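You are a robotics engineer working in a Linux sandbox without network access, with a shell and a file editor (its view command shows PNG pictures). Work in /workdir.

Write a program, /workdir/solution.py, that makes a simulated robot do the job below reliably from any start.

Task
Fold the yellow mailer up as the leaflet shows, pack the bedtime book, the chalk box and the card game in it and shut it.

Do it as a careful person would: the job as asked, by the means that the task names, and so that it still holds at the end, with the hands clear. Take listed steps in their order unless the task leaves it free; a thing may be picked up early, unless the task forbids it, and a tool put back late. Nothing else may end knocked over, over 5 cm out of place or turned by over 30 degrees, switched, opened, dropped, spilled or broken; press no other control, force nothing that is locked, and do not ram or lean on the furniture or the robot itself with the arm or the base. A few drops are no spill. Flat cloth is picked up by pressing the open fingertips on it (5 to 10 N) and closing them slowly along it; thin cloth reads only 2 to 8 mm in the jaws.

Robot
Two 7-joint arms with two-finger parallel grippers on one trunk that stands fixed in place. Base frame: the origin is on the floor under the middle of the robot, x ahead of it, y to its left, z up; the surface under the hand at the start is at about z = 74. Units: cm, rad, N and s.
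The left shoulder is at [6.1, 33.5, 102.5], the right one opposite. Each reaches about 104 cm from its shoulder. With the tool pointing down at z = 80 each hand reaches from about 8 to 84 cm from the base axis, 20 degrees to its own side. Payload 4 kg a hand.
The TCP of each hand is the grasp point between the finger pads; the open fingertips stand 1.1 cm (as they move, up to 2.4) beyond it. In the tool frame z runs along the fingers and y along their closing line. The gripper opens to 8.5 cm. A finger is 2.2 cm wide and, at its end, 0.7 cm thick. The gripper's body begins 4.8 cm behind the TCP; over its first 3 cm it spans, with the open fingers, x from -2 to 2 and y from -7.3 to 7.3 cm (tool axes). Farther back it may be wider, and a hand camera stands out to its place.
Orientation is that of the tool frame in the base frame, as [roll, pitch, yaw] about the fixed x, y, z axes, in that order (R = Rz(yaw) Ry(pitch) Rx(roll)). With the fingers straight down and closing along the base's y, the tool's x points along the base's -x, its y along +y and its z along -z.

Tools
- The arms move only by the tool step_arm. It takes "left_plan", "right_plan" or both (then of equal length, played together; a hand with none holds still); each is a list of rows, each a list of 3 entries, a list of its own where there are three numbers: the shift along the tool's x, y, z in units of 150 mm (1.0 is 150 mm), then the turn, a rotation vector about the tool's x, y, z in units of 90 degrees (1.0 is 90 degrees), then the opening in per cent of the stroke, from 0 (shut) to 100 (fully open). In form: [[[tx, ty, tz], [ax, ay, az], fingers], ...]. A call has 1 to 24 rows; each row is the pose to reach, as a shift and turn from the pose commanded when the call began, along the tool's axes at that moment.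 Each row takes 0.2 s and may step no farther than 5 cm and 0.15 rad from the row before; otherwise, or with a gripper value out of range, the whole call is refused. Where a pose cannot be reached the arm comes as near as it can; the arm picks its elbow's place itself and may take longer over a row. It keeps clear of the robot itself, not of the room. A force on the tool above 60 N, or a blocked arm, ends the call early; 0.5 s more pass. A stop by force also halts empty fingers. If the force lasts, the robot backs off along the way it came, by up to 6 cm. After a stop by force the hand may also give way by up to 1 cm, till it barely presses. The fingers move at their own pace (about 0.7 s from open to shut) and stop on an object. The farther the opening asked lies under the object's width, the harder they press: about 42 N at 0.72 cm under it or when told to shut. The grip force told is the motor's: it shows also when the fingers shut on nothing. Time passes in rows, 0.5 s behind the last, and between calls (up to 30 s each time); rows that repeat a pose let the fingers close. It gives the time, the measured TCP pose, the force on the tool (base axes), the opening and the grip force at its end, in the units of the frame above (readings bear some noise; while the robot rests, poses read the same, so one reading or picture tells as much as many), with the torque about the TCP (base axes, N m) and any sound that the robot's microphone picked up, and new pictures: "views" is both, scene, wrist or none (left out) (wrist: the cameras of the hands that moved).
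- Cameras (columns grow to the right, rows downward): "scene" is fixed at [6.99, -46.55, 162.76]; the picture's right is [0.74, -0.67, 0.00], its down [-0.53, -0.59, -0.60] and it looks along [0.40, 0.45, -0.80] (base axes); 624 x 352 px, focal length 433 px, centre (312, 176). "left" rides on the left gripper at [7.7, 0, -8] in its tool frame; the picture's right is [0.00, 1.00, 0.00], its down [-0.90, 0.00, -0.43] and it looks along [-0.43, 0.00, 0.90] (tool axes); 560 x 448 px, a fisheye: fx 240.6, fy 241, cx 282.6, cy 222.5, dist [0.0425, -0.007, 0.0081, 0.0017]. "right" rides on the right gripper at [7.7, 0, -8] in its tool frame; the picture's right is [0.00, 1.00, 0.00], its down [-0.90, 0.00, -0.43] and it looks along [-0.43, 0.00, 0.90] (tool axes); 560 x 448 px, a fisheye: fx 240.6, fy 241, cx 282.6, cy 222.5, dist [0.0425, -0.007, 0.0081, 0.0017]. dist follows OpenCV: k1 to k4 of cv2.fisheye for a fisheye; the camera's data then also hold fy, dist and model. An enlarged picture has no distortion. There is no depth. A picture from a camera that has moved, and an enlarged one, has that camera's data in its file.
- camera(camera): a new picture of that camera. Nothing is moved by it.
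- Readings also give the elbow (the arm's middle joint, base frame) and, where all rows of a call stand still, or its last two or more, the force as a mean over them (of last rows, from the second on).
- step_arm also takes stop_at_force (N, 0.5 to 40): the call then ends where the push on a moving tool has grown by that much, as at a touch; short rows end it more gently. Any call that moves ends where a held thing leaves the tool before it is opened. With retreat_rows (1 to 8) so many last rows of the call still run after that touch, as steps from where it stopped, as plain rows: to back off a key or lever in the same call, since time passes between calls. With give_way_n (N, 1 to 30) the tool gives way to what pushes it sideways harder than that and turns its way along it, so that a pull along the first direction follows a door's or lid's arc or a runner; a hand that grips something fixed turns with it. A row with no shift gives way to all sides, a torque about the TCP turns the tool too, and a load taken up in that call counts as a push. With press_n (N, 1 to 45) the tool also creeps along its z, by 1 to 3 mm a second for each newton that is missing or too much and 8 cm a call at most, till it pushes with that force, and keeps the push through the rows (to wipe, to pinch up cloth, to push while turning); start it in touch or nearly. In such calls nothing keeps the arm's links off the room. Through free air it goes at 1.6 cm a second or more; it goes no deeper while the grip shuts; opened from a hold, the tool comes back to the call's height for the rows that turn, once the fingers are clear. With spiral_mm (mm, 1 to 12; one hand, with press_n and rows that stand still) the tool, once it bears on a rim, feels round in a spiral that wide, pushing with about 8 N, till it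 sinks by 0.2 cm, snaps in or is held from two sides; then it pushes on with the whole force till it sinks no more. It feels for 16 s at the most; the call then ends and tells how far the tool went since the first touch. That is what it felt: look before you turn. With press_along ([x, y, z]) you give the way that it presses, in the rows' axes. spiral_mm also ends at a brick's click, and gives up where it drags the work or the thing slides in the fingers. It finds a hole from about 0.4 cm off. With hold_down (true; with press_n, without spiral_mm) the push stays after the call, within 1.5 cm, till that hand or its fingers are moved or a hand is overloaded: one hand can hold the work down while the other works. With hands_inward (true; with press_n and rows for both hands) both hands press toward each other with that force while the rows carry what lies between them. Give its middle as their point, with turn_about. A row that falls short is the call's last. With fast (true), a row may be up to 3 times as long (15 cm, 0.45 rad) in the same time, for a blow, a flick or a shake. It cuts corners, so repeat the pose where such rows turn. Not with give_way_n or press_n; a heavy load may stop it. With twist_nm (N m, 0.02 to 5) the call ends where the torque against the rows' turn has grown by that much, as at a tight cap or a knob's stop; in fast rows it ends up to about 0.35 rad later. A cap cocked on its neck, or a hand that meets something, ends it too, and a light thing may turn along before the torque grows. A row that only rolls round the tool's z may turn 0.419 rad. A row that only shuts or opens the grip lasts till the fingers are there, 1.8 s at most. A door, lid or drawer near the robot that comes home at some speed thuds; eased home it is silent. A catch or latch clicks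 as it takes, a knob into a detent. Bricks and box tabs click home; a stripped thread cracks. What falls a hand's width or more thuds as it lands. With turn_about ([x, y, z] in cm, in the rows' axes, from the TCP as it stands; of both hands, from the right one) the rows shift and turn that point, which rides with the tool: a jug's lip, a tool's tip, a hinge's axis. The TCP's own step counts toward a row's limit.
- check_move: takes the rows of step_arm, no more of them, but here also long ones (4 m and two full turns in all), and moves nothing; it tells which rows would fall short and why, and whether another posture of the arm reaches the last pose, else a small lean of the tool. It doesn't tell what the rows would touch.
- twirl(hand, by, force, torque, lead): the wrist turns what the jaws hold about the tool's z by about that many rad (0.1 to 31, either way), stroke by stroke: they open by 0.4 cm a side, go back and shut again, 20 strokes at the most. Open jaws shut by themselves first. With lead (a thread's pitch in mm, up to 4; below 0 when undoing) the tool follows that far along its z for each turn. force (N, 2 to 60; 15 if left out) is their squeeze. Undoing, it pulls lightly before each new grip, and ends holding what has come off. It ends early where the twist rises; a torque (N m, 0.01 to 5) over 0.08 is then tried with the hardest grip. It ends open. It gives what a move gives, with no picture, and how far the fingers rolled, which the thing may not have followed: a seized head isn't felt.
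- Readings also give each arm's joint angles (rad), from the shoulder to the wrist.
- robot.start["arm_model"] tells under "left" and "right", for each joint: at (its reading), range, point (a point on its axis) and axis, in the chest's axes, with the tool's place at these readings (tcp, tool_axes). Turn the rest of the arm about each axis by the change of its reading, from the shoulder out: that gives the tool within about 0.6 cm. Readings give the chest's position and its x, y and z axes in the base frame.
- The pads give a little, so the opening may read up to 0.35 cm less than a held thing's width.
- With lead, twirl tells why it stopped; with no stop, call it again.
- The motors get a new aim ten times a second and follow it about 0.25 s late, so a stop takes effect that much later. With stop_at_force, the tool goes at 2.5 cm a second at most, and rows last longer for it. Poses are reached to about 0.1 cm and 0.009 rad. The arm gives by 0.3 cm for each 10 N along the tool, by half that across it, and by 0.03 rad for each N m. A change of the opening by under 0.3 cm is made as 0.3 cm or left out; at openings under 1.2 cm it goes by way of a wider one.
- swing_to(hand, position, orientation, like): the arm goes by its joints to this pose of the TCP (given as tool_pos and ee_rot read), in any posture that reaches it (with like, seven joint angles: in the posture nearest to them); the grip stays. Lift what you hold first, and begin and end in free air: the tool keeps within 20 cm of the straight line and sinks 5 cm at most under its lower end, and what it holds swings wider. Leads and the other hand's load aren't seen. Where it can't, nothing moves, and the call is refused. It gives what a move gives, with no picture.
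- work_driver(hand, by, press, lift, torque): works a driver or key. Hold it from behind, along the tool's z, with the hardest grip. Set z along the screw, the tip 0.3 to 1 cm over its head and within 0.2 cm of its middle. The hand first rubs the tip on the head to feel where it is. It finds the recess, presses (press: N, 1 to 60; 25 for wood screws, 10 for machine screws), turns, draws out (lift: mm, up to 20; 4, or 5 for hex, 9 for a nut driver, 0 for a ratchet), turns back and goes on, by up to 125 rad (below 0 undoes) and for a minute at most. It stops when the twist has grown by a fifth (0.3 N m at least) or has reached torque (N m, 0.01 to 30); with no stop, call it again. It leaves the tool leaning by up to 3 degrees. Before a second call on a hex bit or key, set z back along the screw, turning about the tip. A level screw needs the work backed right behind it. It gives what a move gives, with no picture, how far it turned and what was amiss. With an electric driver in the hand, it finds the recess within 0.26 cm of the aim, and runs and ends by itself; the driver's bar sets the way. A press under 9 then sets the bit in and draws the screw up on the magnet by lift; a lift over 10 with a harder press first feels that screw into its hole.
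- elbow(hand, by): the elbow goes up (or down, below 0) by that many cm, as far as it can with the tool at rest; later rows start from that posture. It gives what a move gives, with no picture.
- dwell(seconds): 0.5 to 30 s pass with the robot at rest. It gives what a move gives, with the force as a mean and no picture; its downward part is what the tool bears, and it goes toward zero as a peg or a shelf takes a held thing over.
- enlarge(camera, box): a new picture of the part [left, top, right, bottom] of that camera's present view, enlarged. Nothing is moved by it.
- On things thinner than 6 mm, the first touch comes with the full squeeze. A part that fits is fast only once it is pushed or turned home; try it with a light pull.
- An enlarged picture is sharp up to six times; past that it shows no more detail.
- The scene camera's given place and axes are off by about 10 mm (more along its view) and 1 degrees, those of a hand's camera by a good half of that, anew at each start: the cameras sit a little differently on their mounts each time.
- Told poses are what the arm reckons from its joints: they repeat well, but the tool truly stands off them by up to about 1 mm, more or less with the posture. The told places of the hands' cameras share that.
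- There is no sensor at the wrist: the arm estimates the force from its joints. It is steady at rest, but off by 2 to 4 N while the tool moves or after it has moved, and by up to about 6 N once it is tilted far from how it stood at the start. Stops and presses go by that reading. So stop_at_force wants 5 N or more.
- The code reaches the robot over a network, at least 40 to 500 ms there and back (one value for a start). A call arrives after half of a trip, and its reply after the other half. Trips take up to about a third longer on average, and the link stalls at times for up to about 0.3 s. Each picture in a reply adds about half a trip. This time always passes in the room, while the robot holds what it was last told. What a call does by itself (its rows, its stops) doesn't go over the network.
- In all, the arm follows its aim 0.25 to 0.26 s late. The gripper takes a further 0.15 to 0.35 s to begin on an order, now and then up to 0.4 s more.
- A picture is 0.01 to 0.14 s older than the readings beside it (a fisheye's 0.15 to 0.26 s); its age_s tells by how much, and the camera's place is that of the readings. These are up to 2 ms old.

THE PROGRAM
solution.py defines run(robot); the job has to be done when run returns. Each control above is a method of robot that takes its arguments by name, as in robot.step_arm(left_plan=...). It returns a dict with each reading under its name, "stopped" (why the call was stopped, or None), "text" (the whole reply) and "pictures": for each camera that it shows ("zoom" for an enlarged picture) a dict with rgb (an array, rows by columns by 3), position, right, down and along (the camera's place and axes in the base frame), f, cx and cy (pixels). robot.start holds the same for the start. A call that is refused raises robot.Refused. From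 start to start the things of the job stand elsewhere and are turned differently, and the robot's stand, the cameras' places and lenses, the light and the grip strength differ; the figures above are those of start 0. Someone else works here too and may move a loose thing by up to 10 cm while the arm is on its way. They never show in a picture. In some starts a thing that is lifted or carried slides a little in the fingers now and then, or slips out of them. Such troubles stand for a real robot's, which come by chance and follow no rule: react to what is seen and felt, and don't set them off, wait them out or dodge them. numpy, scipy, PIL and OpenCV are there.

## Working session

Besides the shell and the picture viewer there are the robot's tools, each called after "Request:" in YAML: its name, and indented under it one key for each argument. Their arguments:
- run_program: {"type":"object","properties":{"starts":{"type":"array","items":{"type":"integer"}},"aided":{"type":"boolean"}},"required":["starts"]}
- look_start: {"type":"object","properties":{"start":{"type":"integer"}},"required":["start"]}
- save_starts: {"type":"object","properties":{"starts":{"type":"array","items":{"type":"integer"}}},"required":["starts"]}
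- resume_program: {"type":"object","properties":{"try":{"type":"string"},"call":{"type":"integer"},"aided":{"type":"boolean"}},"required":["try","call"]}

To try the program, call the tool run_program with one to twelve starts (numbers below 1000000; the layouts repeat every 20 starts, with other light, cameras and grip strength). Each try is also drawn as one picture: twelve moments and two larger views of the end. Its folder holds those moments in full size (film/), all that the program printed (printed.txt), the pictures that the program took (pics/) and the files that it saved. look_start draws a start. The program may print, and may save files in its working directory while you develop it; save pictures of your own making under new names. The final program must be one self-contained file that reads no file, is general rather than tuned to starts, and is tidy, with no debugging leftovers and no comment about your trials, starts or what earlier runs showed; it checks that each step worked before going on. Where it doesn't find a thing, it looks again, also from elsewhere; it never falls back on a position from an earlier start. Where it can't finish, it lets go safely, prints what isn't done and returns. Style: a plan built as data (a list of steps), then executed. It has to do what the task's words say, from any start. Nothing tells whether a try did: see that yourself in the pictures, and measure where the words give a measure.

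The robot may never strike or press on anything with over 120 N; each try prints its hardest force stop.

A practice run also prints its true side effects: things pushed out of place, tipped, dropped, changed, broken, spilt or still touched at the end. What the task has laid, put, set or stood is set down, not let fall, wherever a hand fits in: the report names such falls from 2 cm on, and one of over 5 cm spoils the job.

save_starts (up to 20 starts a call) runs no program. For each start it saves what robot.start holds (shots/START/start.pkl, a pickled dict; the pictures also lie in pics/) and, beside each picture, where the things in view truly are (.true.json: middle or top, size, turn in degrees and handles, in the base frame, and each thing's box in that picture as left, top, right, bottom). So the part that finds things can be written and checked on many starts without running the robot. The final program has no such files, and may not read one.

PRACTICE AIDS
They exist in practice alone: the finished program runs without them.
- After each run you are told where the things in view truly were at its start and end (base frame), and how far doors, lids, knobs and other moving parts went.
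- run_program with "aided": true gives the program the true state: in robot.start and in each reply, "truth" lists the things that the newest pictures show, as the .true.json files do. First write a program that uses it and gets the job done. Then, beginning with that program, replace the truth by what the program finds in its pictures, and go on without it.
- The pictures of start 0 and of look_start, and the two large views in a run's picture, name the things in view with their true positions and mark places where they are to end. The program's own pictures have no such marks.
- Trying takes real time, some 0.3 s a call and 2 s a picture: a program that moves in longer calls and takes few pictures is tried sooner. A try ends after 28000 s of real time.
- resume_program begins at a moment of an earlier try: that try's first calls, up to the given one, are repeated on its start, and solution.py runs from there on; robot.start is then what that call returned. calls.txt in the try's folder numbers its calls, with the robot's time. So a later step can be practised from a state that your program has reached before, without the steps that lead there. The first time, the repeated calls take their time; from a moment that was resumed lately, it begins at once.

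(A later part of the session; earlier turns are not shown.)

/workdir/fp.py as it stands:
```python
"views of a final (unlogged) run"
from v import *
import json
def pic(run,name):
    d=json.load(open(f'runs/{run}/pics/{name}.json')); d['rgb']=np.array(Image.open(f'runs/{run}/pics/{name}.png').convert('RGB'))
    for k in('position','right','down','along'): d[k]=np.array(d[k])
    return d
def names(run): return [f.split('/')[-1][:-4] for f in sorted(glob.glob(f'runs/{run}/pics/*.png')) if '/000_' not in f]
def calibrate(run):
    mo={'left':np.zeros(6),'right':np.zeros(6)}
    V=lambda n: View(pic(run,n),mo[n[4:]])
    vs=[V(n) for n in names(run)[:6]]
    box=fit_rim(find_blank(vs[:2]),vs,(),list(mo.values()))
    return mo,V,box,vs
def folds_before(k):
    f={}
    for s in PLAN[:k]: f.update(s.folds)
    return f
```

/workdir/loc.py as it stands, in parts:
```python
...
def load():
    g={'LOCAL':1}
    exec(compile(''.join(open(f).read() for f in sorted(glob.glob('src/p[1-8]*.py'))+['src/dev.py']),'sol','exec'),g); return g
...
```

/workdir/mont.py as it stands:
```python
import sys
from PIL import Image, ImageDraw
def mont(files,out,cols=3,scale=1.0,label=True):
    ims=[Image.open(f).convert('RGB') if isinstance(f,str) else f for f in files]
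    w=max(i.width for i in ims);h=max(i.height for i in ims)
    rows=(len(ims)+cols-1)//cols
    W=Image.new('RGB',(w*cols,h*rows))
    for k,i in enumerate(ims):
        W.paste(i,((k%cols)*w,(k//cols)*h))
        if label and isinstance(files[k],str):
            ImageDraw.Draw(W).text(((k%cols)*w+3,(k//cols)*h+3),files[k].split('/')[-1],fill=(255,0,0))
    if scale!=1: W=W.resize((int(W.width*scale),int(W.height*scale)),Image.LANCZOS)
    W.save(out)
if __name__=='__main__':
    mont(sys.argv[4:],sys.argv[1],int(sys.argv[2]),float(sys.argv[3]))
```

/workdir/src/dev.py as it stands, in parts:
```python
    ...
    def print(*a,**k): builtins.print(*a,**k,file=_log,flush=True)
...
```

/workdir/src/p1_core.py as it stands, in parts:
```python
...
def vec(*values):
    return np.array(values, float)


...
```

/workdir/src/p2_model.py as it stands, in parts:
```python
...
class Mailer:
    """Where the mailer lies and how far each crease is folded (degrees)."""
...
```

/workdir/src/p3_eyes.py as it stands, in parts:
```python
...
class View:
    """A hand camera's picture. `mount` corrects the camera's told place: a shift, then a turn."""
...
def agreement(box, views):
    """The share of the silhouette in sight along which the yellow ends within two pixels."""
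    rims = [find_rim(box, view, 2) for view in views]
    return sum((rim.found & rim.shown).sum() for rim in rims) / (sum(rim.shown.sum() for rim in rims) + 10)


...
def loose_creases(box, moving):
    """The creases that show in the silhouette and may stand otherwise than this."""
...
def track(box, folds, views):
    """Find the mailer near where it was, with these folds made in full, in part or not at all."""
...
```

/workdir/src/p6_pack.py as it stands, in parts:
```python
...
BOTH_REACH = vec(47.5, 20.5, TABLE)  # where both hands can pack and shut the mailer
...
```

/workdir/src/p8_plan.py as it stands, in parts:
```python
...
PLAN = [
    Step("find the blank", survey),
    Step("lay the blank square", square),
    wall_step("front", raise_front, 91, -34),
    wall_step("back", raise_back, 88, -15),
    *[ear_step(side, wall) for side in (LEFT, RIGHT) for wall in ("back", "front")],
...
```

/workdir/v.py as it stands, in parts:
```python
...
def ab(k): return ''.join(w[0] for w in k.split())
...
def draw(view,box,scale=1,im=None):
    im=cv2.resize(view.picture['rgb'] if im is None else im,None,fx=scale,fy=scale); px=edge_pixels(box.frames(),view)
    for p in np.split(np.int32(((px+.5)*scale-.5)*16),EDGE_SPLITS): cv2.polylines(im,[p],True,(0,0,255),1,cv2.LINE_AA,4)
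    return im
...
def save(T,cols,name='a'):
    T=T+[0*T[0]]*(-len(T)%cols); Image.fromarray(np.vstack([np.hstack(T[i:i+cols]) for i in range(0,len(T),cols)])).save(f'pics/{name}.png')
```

Request:
resume_program:
  try: "054_start274"
  call: 278
  aided: true

```text
start 274: the program ran to its end; ended at 655 s after 4 calls; force stops 0; side effects: parcel lid is still touched; parcel flap is still touched; picture: runs/057_start274/film.png
truly, at the start (base frame, cm): yellow mailer middle [43.1, 13.9, 74.1], turned -139.0 degrees; bedtime book middle [38.8, -23.2, 75.3], turned -6.0 degrees; yellow mailer inside top [43.3, 13.6, 74.3], turned -139.0 degrees; chalk box middle [47.5, -24.2, 75.3], turned -96.0 degrees; card game middle [56.2, -25.1, 75.3], turned -96.0 degrees; yellow mailer left outer wall middle [53.3, 22.8, 74.1], turned to 0.0 degrees (shut 90.0, open 0.0); yellow mailer left wall top middle [56.3, 25.4, 74.1], turned to 0.0 degrees (shut 90.0, open 0.0); gift tray middle [47.5, -24.2, 74.5], turned -96.0 degrees; yellow mailer left back ear middle [58.7, 14.6, 74.1], turned to 0.0 degrees (shut 90.0, open 0.0); yellow mailer left front ear middle [46.0, 29.3, 74.1], turned to -0.0 degrees (shut 90.0, open 0.0); yellow mailer left inner wall middle [59.2, 27.9, 74.1], turned to 0.0 degrees (shut 90.0, open 0.0); yellow mailer back wall middle [49.5, 6.5, 74.1], turned to -0.0 degrees (shut 90.0, open 0.0); yellow mailer front wall middle [36.7, 21.3, 74.1], turned to 0.0 degrees (shut 90.0, open 0.0); yellow mailer left lid wing middle [64.4, 6.7, 74.1], turned to 0.0 degrees (shut 90.0, open 0.0); yellow mailer lid middle [55.8, -0.8, 74.1], turned to 0.0 degrees (shut 90.0, open 0.0); yellow mailer right outer wall middle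 [32.8, 5.1, 74.1], turned to -0.0 degrees (shut 90.0, open 0.0)
truly, at the end (base frame, cm): yellow mailer middle [46.7, 20.4, 74.1], turned -89.0 degrees; bedtime book middle [47.0, 20.5, 75.1], turned 91.0 degrees; chalk box middle [47.2, 20.4, 76.7], turned 1.0 degrees; card game middle [47.1, 20.5, 78.3], turned 0.0 degrees; yellow mailer tuck flap middle [45.7, 20.4, 91.4], turned to 94.5 degrees (shut 90.0, open 0.0); yellow mailer back wall middle [52.8, 20.5, 77.8], turned to 91.1 degrees (shut 90.0, open 0.0); yellow mailer lid middle [50.7, 20.4, 87.1], turned to 18.5 degrees (shut 90.0, open 0.0); yellow mailer left lid wing middle [48.1, 28.8, 86.2], turned to 96.3 degrees (shut 90.0, open 0.0); yellow mailer right inner wall middle [46.8, 11.3, 77.9], turned to 89.6 degrees (shut 90.0, open 0.0); yellow mailer right wall top middle [46.8, 10.9, 81.5], turned to 89.8 degrees (shut 90.0, open 0.0); yellow mailer right outer wall middle [46.8, 10.5, 77.8], turned to 89.6 degrees (shut 90.0, open 0.0); yellow mailer left wall top middle [46.6, 29.9, 81.5], turned to 86.8 degrees (shut 90.0, open 0.0); yellow mailer left outer wall middle [46.6, 30.2, 77.8], turned to 89.6 degrees (shut 90.0, open 0.0); yellow mailer front wall middle [40.5, 20.3, 77.8], turned to 89.9 degrees (shut 90.0, open 0.0); mailer leaflet middle [92.3, 5.9, 87.3], turned -92.0 degrees
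truly, parts that move: yellow mailer left outer wall turns from 90 (shut) to 0 (open) degrees: 0 at the start, 0 to 89.6 on the way, 89.6 at the end; yellow mailer left wall top turns from 90 (shut) to 0 (open) degrees: 0 at the start, 0 to 86.8 on the way, 86.8 at the end; yellow mailer left back ear turns from 90 (shut) to 0 (open) degrees: 0 at the start, 0 to 0 on the way, 0 at the end; yellow mailer left front ear turns from 90 (shut) to 0 (open) degrees: -0 at the start, -0 to -0 on the way, -0 at the end; yellow mailer left inner wall turns from 90 (shut) to 0 (open) degrees: 0 at the start, 0 to 92.6 on the way, 92.6 at the end; yellow mailer back wall turns from 90 (shut) to 0 (open) degrees: -0 at the start, -0 to 91.1 on the way, 91.1 at the end; yellow mailer front wall turns from 90 (shut) to 0 (open) degrees: 0 at the start, 0 to 89.9 on the way, 89.9 at the end; yellow mailer left lid wing turns from 90 (shut) to 0 (open) degrees: 0 at the start, 0 to 96.3 on the way, 96.3 at the end
clock: 653.7
left_tool_pos: [46.47, 20.54, 90.97]
left_ee_rot: [3.047, -0.604, -1.51]
left_force: [5.5, 2.6, 26.4]
left_finger_gap: 7.68
left_grip_force: 34.7
left_elbow: [26.08, 46.8, 136.79]
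right_tool_pos: [55.65, 19.97, 79.88]
right_ee_rot: [-2.381, 0.223, 0.216]
right_force: [0.3, 1.8, -2.6]
right_finger_gap: 0.0
right_grip_force: 31.3
right_elbow: [42.99, -17.6, 115.19]
(46.7 20.4 1.0) f=90 b=91 l=18 t=94 lw=96 lo=90 lt=87 li=93 rw=96 ro=90 rt=90 ri=90 0
```

```bash
cd /workdir; ls runs/056_start274/pics/*.png; for r in runs/04[23]_* runs/051_*; do echo -n "$(basename $r): "; grep -A22 "STEP 18" $r/log.txt | grep -E "shut:2[2-7] .* L\[" | sed -E 's/^\[[0-9]+\] shut:[0-9]+ t[0-9]+ //; s/ e1[0-9]+ \(([0-9.]+)[^)]*\)/ x\1/; s/!.*/!/; s/ (bedt|chal|card|gift).*//; s/ [lrb][a-z]+=[0-9]+//g' | head -4 | tr '\n' '|' | tr -s ' '; echo; done
```

```text
runs/056_start274/pics/328_left.png
runs/056_start274/pics/329_right.png
runs/056_start274/pics/330_scene.png
runs/056_start274/pics/331_zoom.png
042_start16: L[1 0 4] g7.0 x47.1 t=80 l=37 b=91|L[ 0 -1 2] g5.0 x47.3 t=114 l=42|L[3 1 5] g5.0 x47.3 l=59 |L[2 1 4] g8.5 x47.1 t=92 l=87 |
042_start17: L[ 1 -1 5] g6.9 x47.4 t=78 l=39 b=91 |L[-1 -1 3] g4.8 x47.4 t=114 l=43 |L[-2 -1 3] g5.1 x47.3 l=59 |L[ 3 -1 5] g8.4 x47.2 t=91 l=88|
042_start18: L[2 0 4] g7.0 x47.4 t=79 l=38 b=91 |L[-3 0 4] g4.8 x47.5 t=114 l=43 |L[-2 0 4] g4.8 x47.5 l=60 |L[1 1 4] g8.5 x47.2 t=92 l=87 |
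042_start19: 
042_start2: 
042_start5: L[5 2 4] g7.0 x47.2 t=78 l=39 b=91 |L[-1 1 5] g4.7 x47.2 t=114 l=44 |L[2 2 5] g5.1 x47.2 l=59 |L[2 2 4] g8.4 x46.9 t=90 l=88|
042_start7: L[1 1 3] g7.0 x47.4 t=78 l=38 b=91 |L[0 2 1] g5.2 x47.5 t=114 l=40 !|L[0 3 2] g5.2 x47.5 |L[0 2 1] g5.1 x47.3 l=59|
042_start9: L[-1 2 0] g6.8 x47.6 t=81 l=38 b=91 |L[ 0 -2 -1] g5.0 x47.8 t=114 l=42|L[-1 0 1] g5.1 x47.7 l=59 |L[ 2 -1 1] g8.5 x47.6 t=91 l=87 |
043_start0: L[3 1 4] g7.0 x47.3 t=78 l=38 b=91 |L[-1 0 3] g4.9 x47.4 t=114 l=42 |L[2 1 4] g4.8 x47.4 l=60 |L[2 2 5] g8.5 x47.2 t=91 l=87 |
043_start1: L[0 1 1] g7.0 x47.3 t=79 l=39 b=91|L[-1 0 2] g4.8 x47.4 t=114 l=44 |L[0 0 1] g6.0 x47.5 t=107 l=57 |L[2 3 1] g8.3 x47.2 t=90 l=88 |
043_start19: L[ 1 -1 3] g7.0 x47.7 l=39 b=91 |L[1 0 5] g5.2 x47.9 t=113 l=41 |L[1 0 6] g5.0 x47.7 l=60 |L[-1 1 6] g8.5 x47.6 t=91 l=88 |
043_start2: L[3 0 5] g7.0 x47.7 t=78 l=37 b=91 |L[-1 0 3] g4.9 x47.8 t=114 l=43 |L[ 0 -2 4] g5.0 x47.8 l=60 |L[0 0 5] g8.5 x47.6 t=92 l=87 |
043_start3: L[ 1 -3 3] g7.0 x47.4 t=78 l=38 b=91 |L[-2 -2 3] g4.8 x47.5 t=114 l=43 |L[ 3 -2 2] g5.1 x47.3 l=59 |L[ 3 -2 4] g8.3 x47.0 t=91 l=88|
043_start4: L[ 0 -1 3] g6.9 x47.3 t=78 l=39 b=91 |L[ 0 -1 2] g5.7 x47.4 t=110 |L[0 0 4] g5.1 x47.3 t=114 l=59 |L[1 1 2] g8.3 x47.0 t=91 l=87|
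043_start6: L[4 1 4] g7.0 x47.3 t=76 l=39 b=91 |L[0 1 1] g5.2 x47.5 t=112 l=42 |L[0 1 4] g5.1 x47.3 l=59 |L[3 2 4] g8.5 x47.1 t=91 l=88|
043_start8: L[ 3 -1 2] g7.0 x47.3 t=82 l=38 b=91 |L[-1 -2 3] g4.9 x47.4 t=114 l=43 |L[2 0 1] g5.0 x47.5 t=112 l=60 |L[ 3 -2 3] g8.3 x47.2 t=90 l=89 |
051_start10: L[ 1 -2 4] g6.8 x47.2 t=79 l=39 b=91|L[ 0 -3 2] g4.8 x47.4 t=114 l=44 |L[ 0 -1 2] g4.9 x47.5 t=111 l=61|L[ 1 -1 2] g8.5 x47.4 t=90 l=88 |
051_start11: L[ 1 -1 2] g6.8 x47.1 t=80 l=39 b=91|L[-1 0 2] g4.7 x47.4 t=114 l=45 |L[0 2 0] g5.0 x47.4 t=111 l=61|L[2 2 3] g8.5 x47.3 t=91 l=88 |
051_start12: L[1 1 4] g7.0 x46.5 t=90 l=33 b=91|L[-4 1 4] g5.1 x47.3 t=114 l=42|L[-2 2 4] g5.0 x47.3 l=59 |L[0 2 4] g8.5 x47.1 t=91 l=88 |
051_start14: L[2 0 3] g6.9 x47.4 t=78 l=39 b=91 |L[0 0 3] g4.6 x47.6 t=114 l=44 !|L[-3 0 5] g4.7 x47.5 |L[0 1 4] g5.0 x47.5 l=60 |
051_start15: L[-1 0 2] g7.0 x47.3 t=79 l=38 b=91 |L[-1 0 3] g4.8 x47.6 t=114 l=43|L[-1 -1 2] g5.9 x47.6 t=106 l=57 |L[ 0 -2 4] g8.5 x47.2 t=91 l=88|
051_start17: L[0 1 5] g7.0 x47.2 t=80 l=38 b=91 |L[-2 0 5] g4.9 x47.2 t=114 l=43 |L[ 0 -1 2] g5.1 x47.1 l=58 |L[ 1 -1 4] g8.3 x46.8 t=91 l=88|
051_start8: L[2 0 3] g7.0 x47.4 t=80 l=38 b=91 |L[-2 0 5] g4.8 x47.6 t=114 l=44 |L[2 2 3] g5.1 x47.5 l=60 |L[2 1 2] g8.3 x47.3 t=90 l=89 |
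```

```bash
cd /workdir && python3 - <<'EOF'
from mont import mont
import glob
F=sorted(glob.glob('runs/057_start274/pics/*.png')); print(F)
mont([f for f in F if 'scene' not in f],'pics/a.png',3)
EOF
```

```text
['runs/057_start274/pics/325_left.png', 'runs/057_start274/pics/326_right.png', 'runs/057_start274/pics/327_scene.png', 'runs/057_start274/pics/328_zoom.png']
```

View /workdir/pics/a.png

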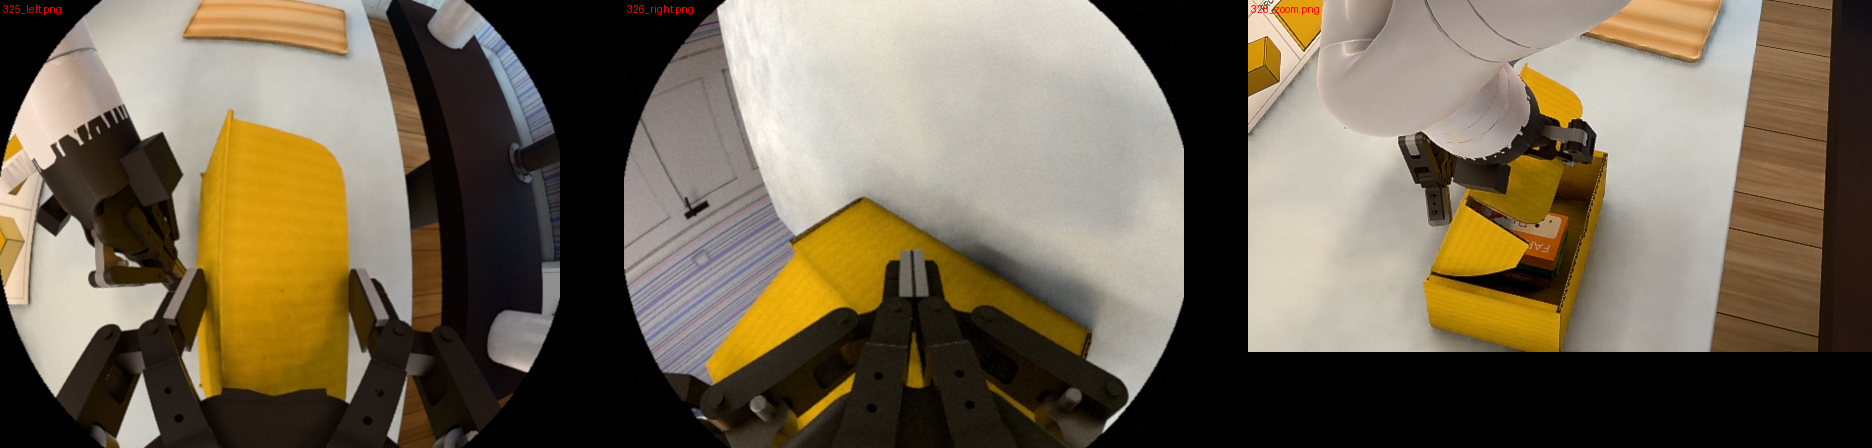

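```bash
cd /workdir && cat > h2.py <<'EOF'
from fp import *
import pickle,os
T=[]
for run in sorted(x.split('/')[1] for x in glob.glob('runs/054_*')):
    if '296' in run: continue
    mo,V,box,vs=calibrate(run); pickle.dump(mo,open(f'runs/{run}/mo.pkl','wb'))
    N=names(run); pairs=[('338_left','339_right'),('355_left','356_right'),('358_left','359_right')] if '274' in run else [N[-2:]]
    o=BOTH_REACH
    for p in pairs:
        vs=[V(n) for n in p]; b=track(Mailer(o,0,folds_before(18)),PLAN[18].folds,vs); o=b.origin
        print(run,p,b.origin,round(b.yaw,1),{ab(k):round(b.angles[k],1) for k in loose_creases(b,PLAN[18].folds)},round(agreement(b,vs),2))
        if p[0]=='355_left' or '120' in run: T+=[draw(v,b,3)[120:720,400:1200] if i==0 else draw(v,b,3)[200:800,450:1250] for i,v in enumerate(vs)]
save(T,2)
EOF
python3 h2.py
```

```text
054_start120 ['335_left', '336_right'] [47.15 20.46 74.  ] 0.6 {'l': np.float64(91.0), 't': np.float64(88.0)} 0.98
054_start142 ['332_left', '333_right'] [46.78 20.47 74.  ] -0.8 {'l': np.float64(90.7), 't': np.float64(88.0)} 0.98
054_start164 ['334_left', '335_right'] [47.19 20.4  74.  ] 0.3 {'l': np.float64(91.2), 't': np.float64(89.3)} 0.98
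054_start186 ['331_left', '332_right'] [46.98 20.64 74.  ] 0.2 {'l': np.float64(90.3), 't': np.float64(88.5)} 0.97
054_start208 ['332_left', '333_right'] [47.25 20.45 74.  ] 1.1 {'l': np.float64(90.8), 't': np.float64(88.0)} 0.98
054_start230 ['331_left', '332_right'] [47.13 20.49 74.  ] 0.7 {'l': np.float64(91.0), 't': np.float64(88.0)} 0.98
054_start252 ['335_left', '336_right'] [47.   20.57 74.  ] 0.8 {'l': np.float64(90.9), 't': np.float64(88.0)} 0.98
054_start274 ('338_left', '339_right') [46.61 20.15 74.  ] 1.2 {'l': np.float64(56.2), 't': np.float64(59.4)} 0.98
054_start274 ('355_left', '356_right') [46.45 20.23 74.  ] 1.1 {'l': np.float64(90.6), 't': np.float64(88.0)} 0.98
054_start274 ('358_left', '359_right') [46.54 20.19 74.  ] 0.9 {'l': np.float64(91.0), 't': np.float64(88.0)} 0.98
054_start318 ['333_left', '334_right'] [47.19 20.47 74.  ] -0.4 {'l': np.float64(91.0), 't': np.float64(88.0)} 0.98
```

View /workdir/pics/a.png

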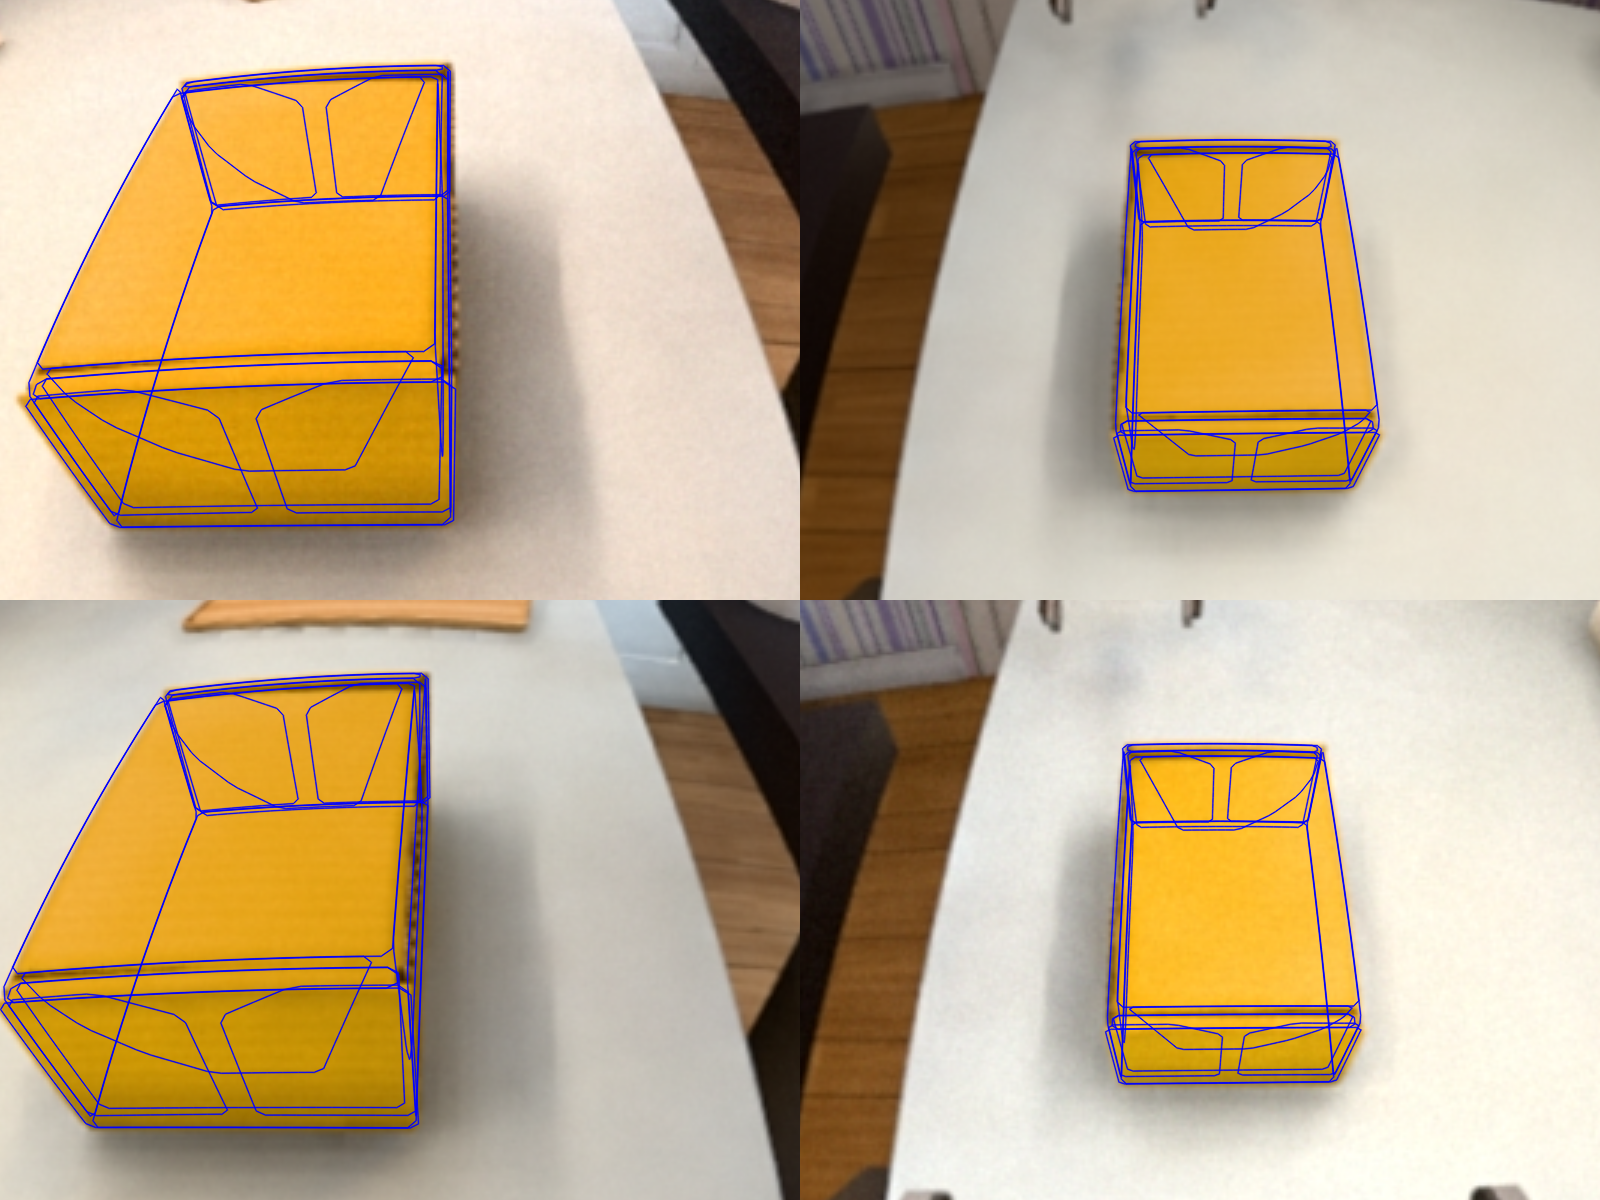

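Request:
resume_program:
  try: "054_start274"
  call: 310
  aided: true

```text
start 274: the program ran to its end; ended at 733 s after 4 calls; force stops 0; side effects: none; picture: runs/058_start274/film.png
truly, at the start (base frame, cm): yellow mailer middle [43.1, 13.9, 74.1], turned -139.0 degrees; bedtime book middle [38.8, -23.2, 75.3], turned -6.0 degrees; yellow mailer inside top [43.3, 13.6, 74.3], turned -139.0 degrees; chalk box middle [47.5, -24.2, 75.3], turned -96.0 degrees; card game middle [56.2, -25.1, 75.3], turned -96.0 degrees; yellow mailer left outer wall middle [53.3, 22.8, 74.1], turned to 0.0 degrees (shut 90.0, open 0.0); yellow mailer left wall top middle [56.3, 25.4, 74.1], turned to 0.0 degrees (shut 90.0, open 0.0); gift tray middle [47.5, -24.2, 74.5], turned -96.0 degrees; yellow mailer left back ear middle [58.7, 14.6, 74.1], turned to 0.0 degrees (shut 90.0, open 0.0); yellow mailer left front ear middle [46.0, 29.3, 74.1], turned to -0.0 degrees (shut 90.0, open 0.0); yellow mailer left inner wall middle [59.2, 27.9, 74.1], turned to 0.0 degrees (shut 90.0, open 0.0); yellow mailer back wall middle [49.5, 6.5, 74.1], turned to -0.0 degrees (shut 90.0, open 0.0); yellow mailer front wall middle [36.7, 21.3, 74.1], turned to 0.0 degrees (shut 90.0, open 0.0); yellow mailer left lid wing middle [64.4, 6.7, 74.1], turned to 0.0 degrees (shut 90.0, open 0.0); yellow mailer lid middle [55.8, -0.8, 74.1], turned to 0.0 degrees (shut 90.0, open 0.0); yellow mailer right outer wall middle [32.8, 5.1, 74.1], turned to -0.0 degrees (shut 90.0, open 0.0)
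truly, at the end (base frame, cm): yellow mailer left wall top middle [46.5, 29.6, 81.5], turned to 86.7 degrees (shut 90.0, open 0.0); yellow mailer left outer wall middle [46.5, 30.0, 77.8], turned to 89.6 degrees (shut 90.0, open 0.0); yellow mailer left inner wall middle [46.5, 29.3, 77.9], turned to 92.7 degrees (shut 90.0, open 0.0); yellow mailer left lid wing middle [46.7, 28.5, 78.5], turned to 96.1 degrees (shut 90.0, open 0.0); yellow mailer front wall middle [40.4, 20.0, 77.8], turned to 89.6 degrees (shut 90.0, open 0.0); yellow mailer tuck flap middle [40.7, 20.1, 77.7], turned to 88.2 degrees (shut 90.0, open 0.0); yellow mailer lid middle [46.7, 20.1, 81.2], turned to 91.5 degrees (shut 90.0, open 0.0); yellow mailer right wall top middle [46.7, 10.6, 81.5], turned to 89.7 degrees (shut 90.0, open 0.0); yellow mailer back wall middle [52.7, 20.2, 77.8], turned to 90.7 degrees (shut 90.0, open 0.0); yellow mailer right outer wall middle [46.7, 10.3, 77.8], turned to 89.6 degrees (shut 90.0, open 0.0); yellow mailer right lid wing middle [46.9, 11.7, 78.5], turned to 95.9 degrees (shut 90.0, open 0.0); yellow mailer right inner wall middle [46.7, 11.0, 77.9], turned to 89.7 degrees (shut 90.0, open 0.0); gift tray middle [47.5, -24.2, 74.5], turned -96.0 degrees
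truly, parts that move: yellow mailer left outer wall turns from 90 (shut) to 0 (open) degrees: 0 at the start, 0 to 89.6 on the way, 89.6 at the end; yellow mailer left wall top turns from 90 (shut) to 0 (open) degrees: 0 at the start, 0 to 86.8 on the way, 86.7 at the end; yellow mailer left back ear turns from 90 (shut) to 0 (open) degrees: 0 at the start, 0 to 0 on the way, 0 at the end; yellow mailer left front ear turns from 90 (shut) to 0 (open) degrees: -0 at the start, -0 to -0 on the way, -0 at the end; yellow mailer left inner wall turns from 90 (shut) to 0 (open) degrees: 0 at the start, 0 to 92.7 on the way, 92.7 at the end; yellow mailer back wall turns from 90 (shut) to 0 (open) degrees: -0 at the start, -0 to 91.1 on the way, 90.7 at the end; yellow mailer front wall turns from 90 (shut) to 0 (open) degrees: 0 at the start, 0 to 91.1 on the way, 89.6 at the end; yellow mailer left lid wing turns from 90 (shut) to 0 (open) degrees: 0 at the start, 0 to 96.2 on the way, 96.1 at the end
taken
(46.6 20.1 1.0) f=90 b=91 l=92 t=88 lw=96 lo=90 lt=87 li=93 rfe=90 rw=96 ro=90 rt=90 ri=90 0
```

```bash
cd /workdir && cat >> fp.py <<'EOF'
import pickle,os
def viewer(run):
    f=f'runs/{run}/mo.pkl'
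    if not os.path.exists(f): pickle.dump(calibrate(run)[0],open(f,'wb'))
    mo=pickle.load(open(f,'rb')); return lambda n: View(pic(run,n),mo[n[4:]])
EOF
cat > h3.py <<'EOF'
from fp import *
from multiprocessing import Pool
def one(run):
    V=viewer(run); N=names(run); p=('355_left','356_right') if '274' in run else N[-2:]
    vs=[V(n) for n in p]; b0=track(Mailer(BOTH_REACH,0,folds_before(18)),PLAN[-1].folds,vs); rg=np.random.default_rng(0); o=[]
    for i in range(12):
        b=track(Mailer(b0.origin+vec(*rg.uniform(-.7,.7,2),0),b0.yaw+rg.uniform(-2,2),folds_before(len(PLAN)-1)),PLAN[-1].folds,vs)
        o.append('%.0f/%.0f/%.0f'%(b.angles['lid'],b.angles['tuck'],100*agreement(b,vs)))
    return run[9:]+' '+' '.join(o)
with Pool(2) as p: print('\n'.join(p.map(one,[r for r in sorted(x.split('/')[1] for x in glob.glob('runs/054_*')) if '296' not in r])))
EOF
python3 h3.py
```

```text
120 91/88/98 91/88/98 91/88/98 91/88/98 91/88/98 91/88/98 91/88/98 91/88/98 91/88/98 91/88/98 91/88/98 91/88/98
142 91/88/98 91/88/98 91/88/98 92/89/98 91/88/98 91/88/98 91/88/98 92/89/98 91/88/98 91/88/98 91/88/98 91/88/98
164 91/88/98 91/88/98 91/88/98 91/88/98 91/89/98 91/89/98 91/88/98 91/88/98 91/88/98 91/89/98 91/88/98 91/88/98
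186 91/88/97 91/88/97 90/89/97 91/88/97 91/88/97 90/88/97 91/88/97 91/88/97 90/88/97 90/88/97 91/88/97 91/88/97
208 91/88/98 91/88/98 91/88/98 91/88/98 91/88/98 91/88/98 91/88/98 91/88/98 91/88/98 91/88/98 91/88/98 91/88/98
230 91/88/98 91/88/98 91/88/98 92/86/98 91/88/98 91/88/98 91/88/98 91/88/98 92/86/98 91/88/98 91/88/98 91/88/98
252 91/88/98 91/88/98 91/88/98 91/88/98 91/88/98 91/88/98 91/88/98 91/88/98 91/88/98 91/88/98 91/88/98 91/88/98
274 91/88/98 91/88/98 85/90/97 91/88/98 91/88/98 91/88/98 91/88/98 91/88/98 91/88/98 91/88/98 91/88/98 91/88/98
318 91/88/98 91/88/98 91/88/98 91/88/98 91/88/98 91/88/98 91/88/98 91/88/98 91/88/98 92/89/98 91/88/98 91/88/98
```

```bash
cd /workdir && cat t2.py loc.py; wc -l mock.py; grep -n "friction\|def \|class " mock.py | cut -c1-200
```

```text
from loc import *
import sys
g,m,job=begin(15,{h+n:90 for h in('left ','right ') for n in('top','inner')},c=(47.5,20.5),yaw=0,items=True,mut=0.3); g['TRIES']=1
for s in g['PLAN'][15:]:
    if not g['carry_out'](job,s): break
m.film('pics/m.png',n=20,az=215,el=25,dist=75,at=[0,0,12])
import mock,numpy as np,glob
def load():
    g={'LOCAL':1}
    exec(compile(''.join(open(f).read() for f in sorted(glob.glob('src/p[1-8]*.py'))+['src/dev.py']),'sol','exec'),g); return g
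def begin(k=0,preset={},refs={},**kw):
    g=load(); m=mock.Mock(**kw); job=g['Job'](g['Spy'](m)); job.box=g['truth_box'](); g['print']=lambda *a,**k:None
    job.post({s:[job.parked(s)] for s in(1,-1)})
    for s in g['PLAN'][:k]: job.folds.update(s.folds)
    m.preset({**job.folds,**preset},{**{n:a-2 for n,a in job.folds.items()},**refs}); job.arms.jaws(1,3.5); job.look(); m.frames=[]; job.work_place=job.box.origin
    g['print']=print
    return g,m,job
192 mock.py
12:def fk(h,q):
18:def ik(h,q,p,R):
33:class Mock:
34:    class Refused(Exception): pass
35:    def __init__(s,c=(43,26),yaw=0,k=0.95,set_=0.535,mu=1.0,mut=0.4,muc=0.35,err=(0,0,0),useik=True,items=False):
37:        def mesh(name,pts): meshes.append('<mesh name="%s" vertex="%s"/>'%(name,S(np.array(pts)/100)))
38:        def body(n):
52:                x+='<joint name="%s" axis="%s" stiffness="%f" frictionloss="%f" damping="%f" armature="%g" range="-1.0 3.1" solreffriction="0.004 1" solimpfriction="0.999 0.999 0.001"/>'%(n,S(np.r_
54:            x+='<geom name="%s" %s density="200" friction="%f" contype="1" conaffinity="7"/>'%(n,g,muc)
56:        def box(n,x,y,z,ct,fr=0.5):
57:            b=np.array([x,y,z],float); return '<geom name="%s" type="box" pos="%s" size="%s" friction="%f" mass="0.02" contype="%d" conaffinity="%d"/>'%(n,S(b.mean(1)/100),S(abs(b[:,1]-b[:,0])/200)
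58:        def grip(h,ct):
70:                x+='<geom name="%s fol" type="mesh" mesh="%s" mass="0.01" friction="0.8" contype="%d" conaffinity="%d"/></body>'%(n,n,ct,7-ct)
75:        <default><geom solref="0.003 1" solimp="0.99 0.999 0.0005"/></default><asset>%s</asset><worldbody><geom name="table" type="plane" size="2 2 .1" pos="0 0 .74" friction="%f" contype="1" conaf
89:    def preset(s,ang,refs={}):
94:    def aim(s,h,p,R,g,quat=None):
103:    def ang(s): return dict(zip(s.names,np.degrees(s.d.qpos[s.qa])))
104:    def tick(s):
107:        s.m.qpos_spring[s.qa]=r+(np.clip(r,q-e,q+e)-r)*0.01/1.5; s.m.dof_frictionloss[s.qa-1]=s.m.jnt_stiffness[s.m.dof_jntid[s.qa-1]]*(.01+.06*s.mx)
108:    def note(s):
124:    def force(s,h):
126:    def reply(s,text='',stopped=None):
134:    def camera(s,camera): return s.reply()
135:    def elbow(s,**k): return s.reply()
136:    def dwell(s,seconds):
139:    def step_arm(s,left_plan=None,right_plan=None,views=None,stop_at_force=None,**kw):
162:    def render(s,fr,az=200,el=30,dist=70,at=None,size=(320,250),fov=36):
185:    def film(s,name,i0=0,i1=None,n=12,cols=4,**kw):
190:    def report(s):
```

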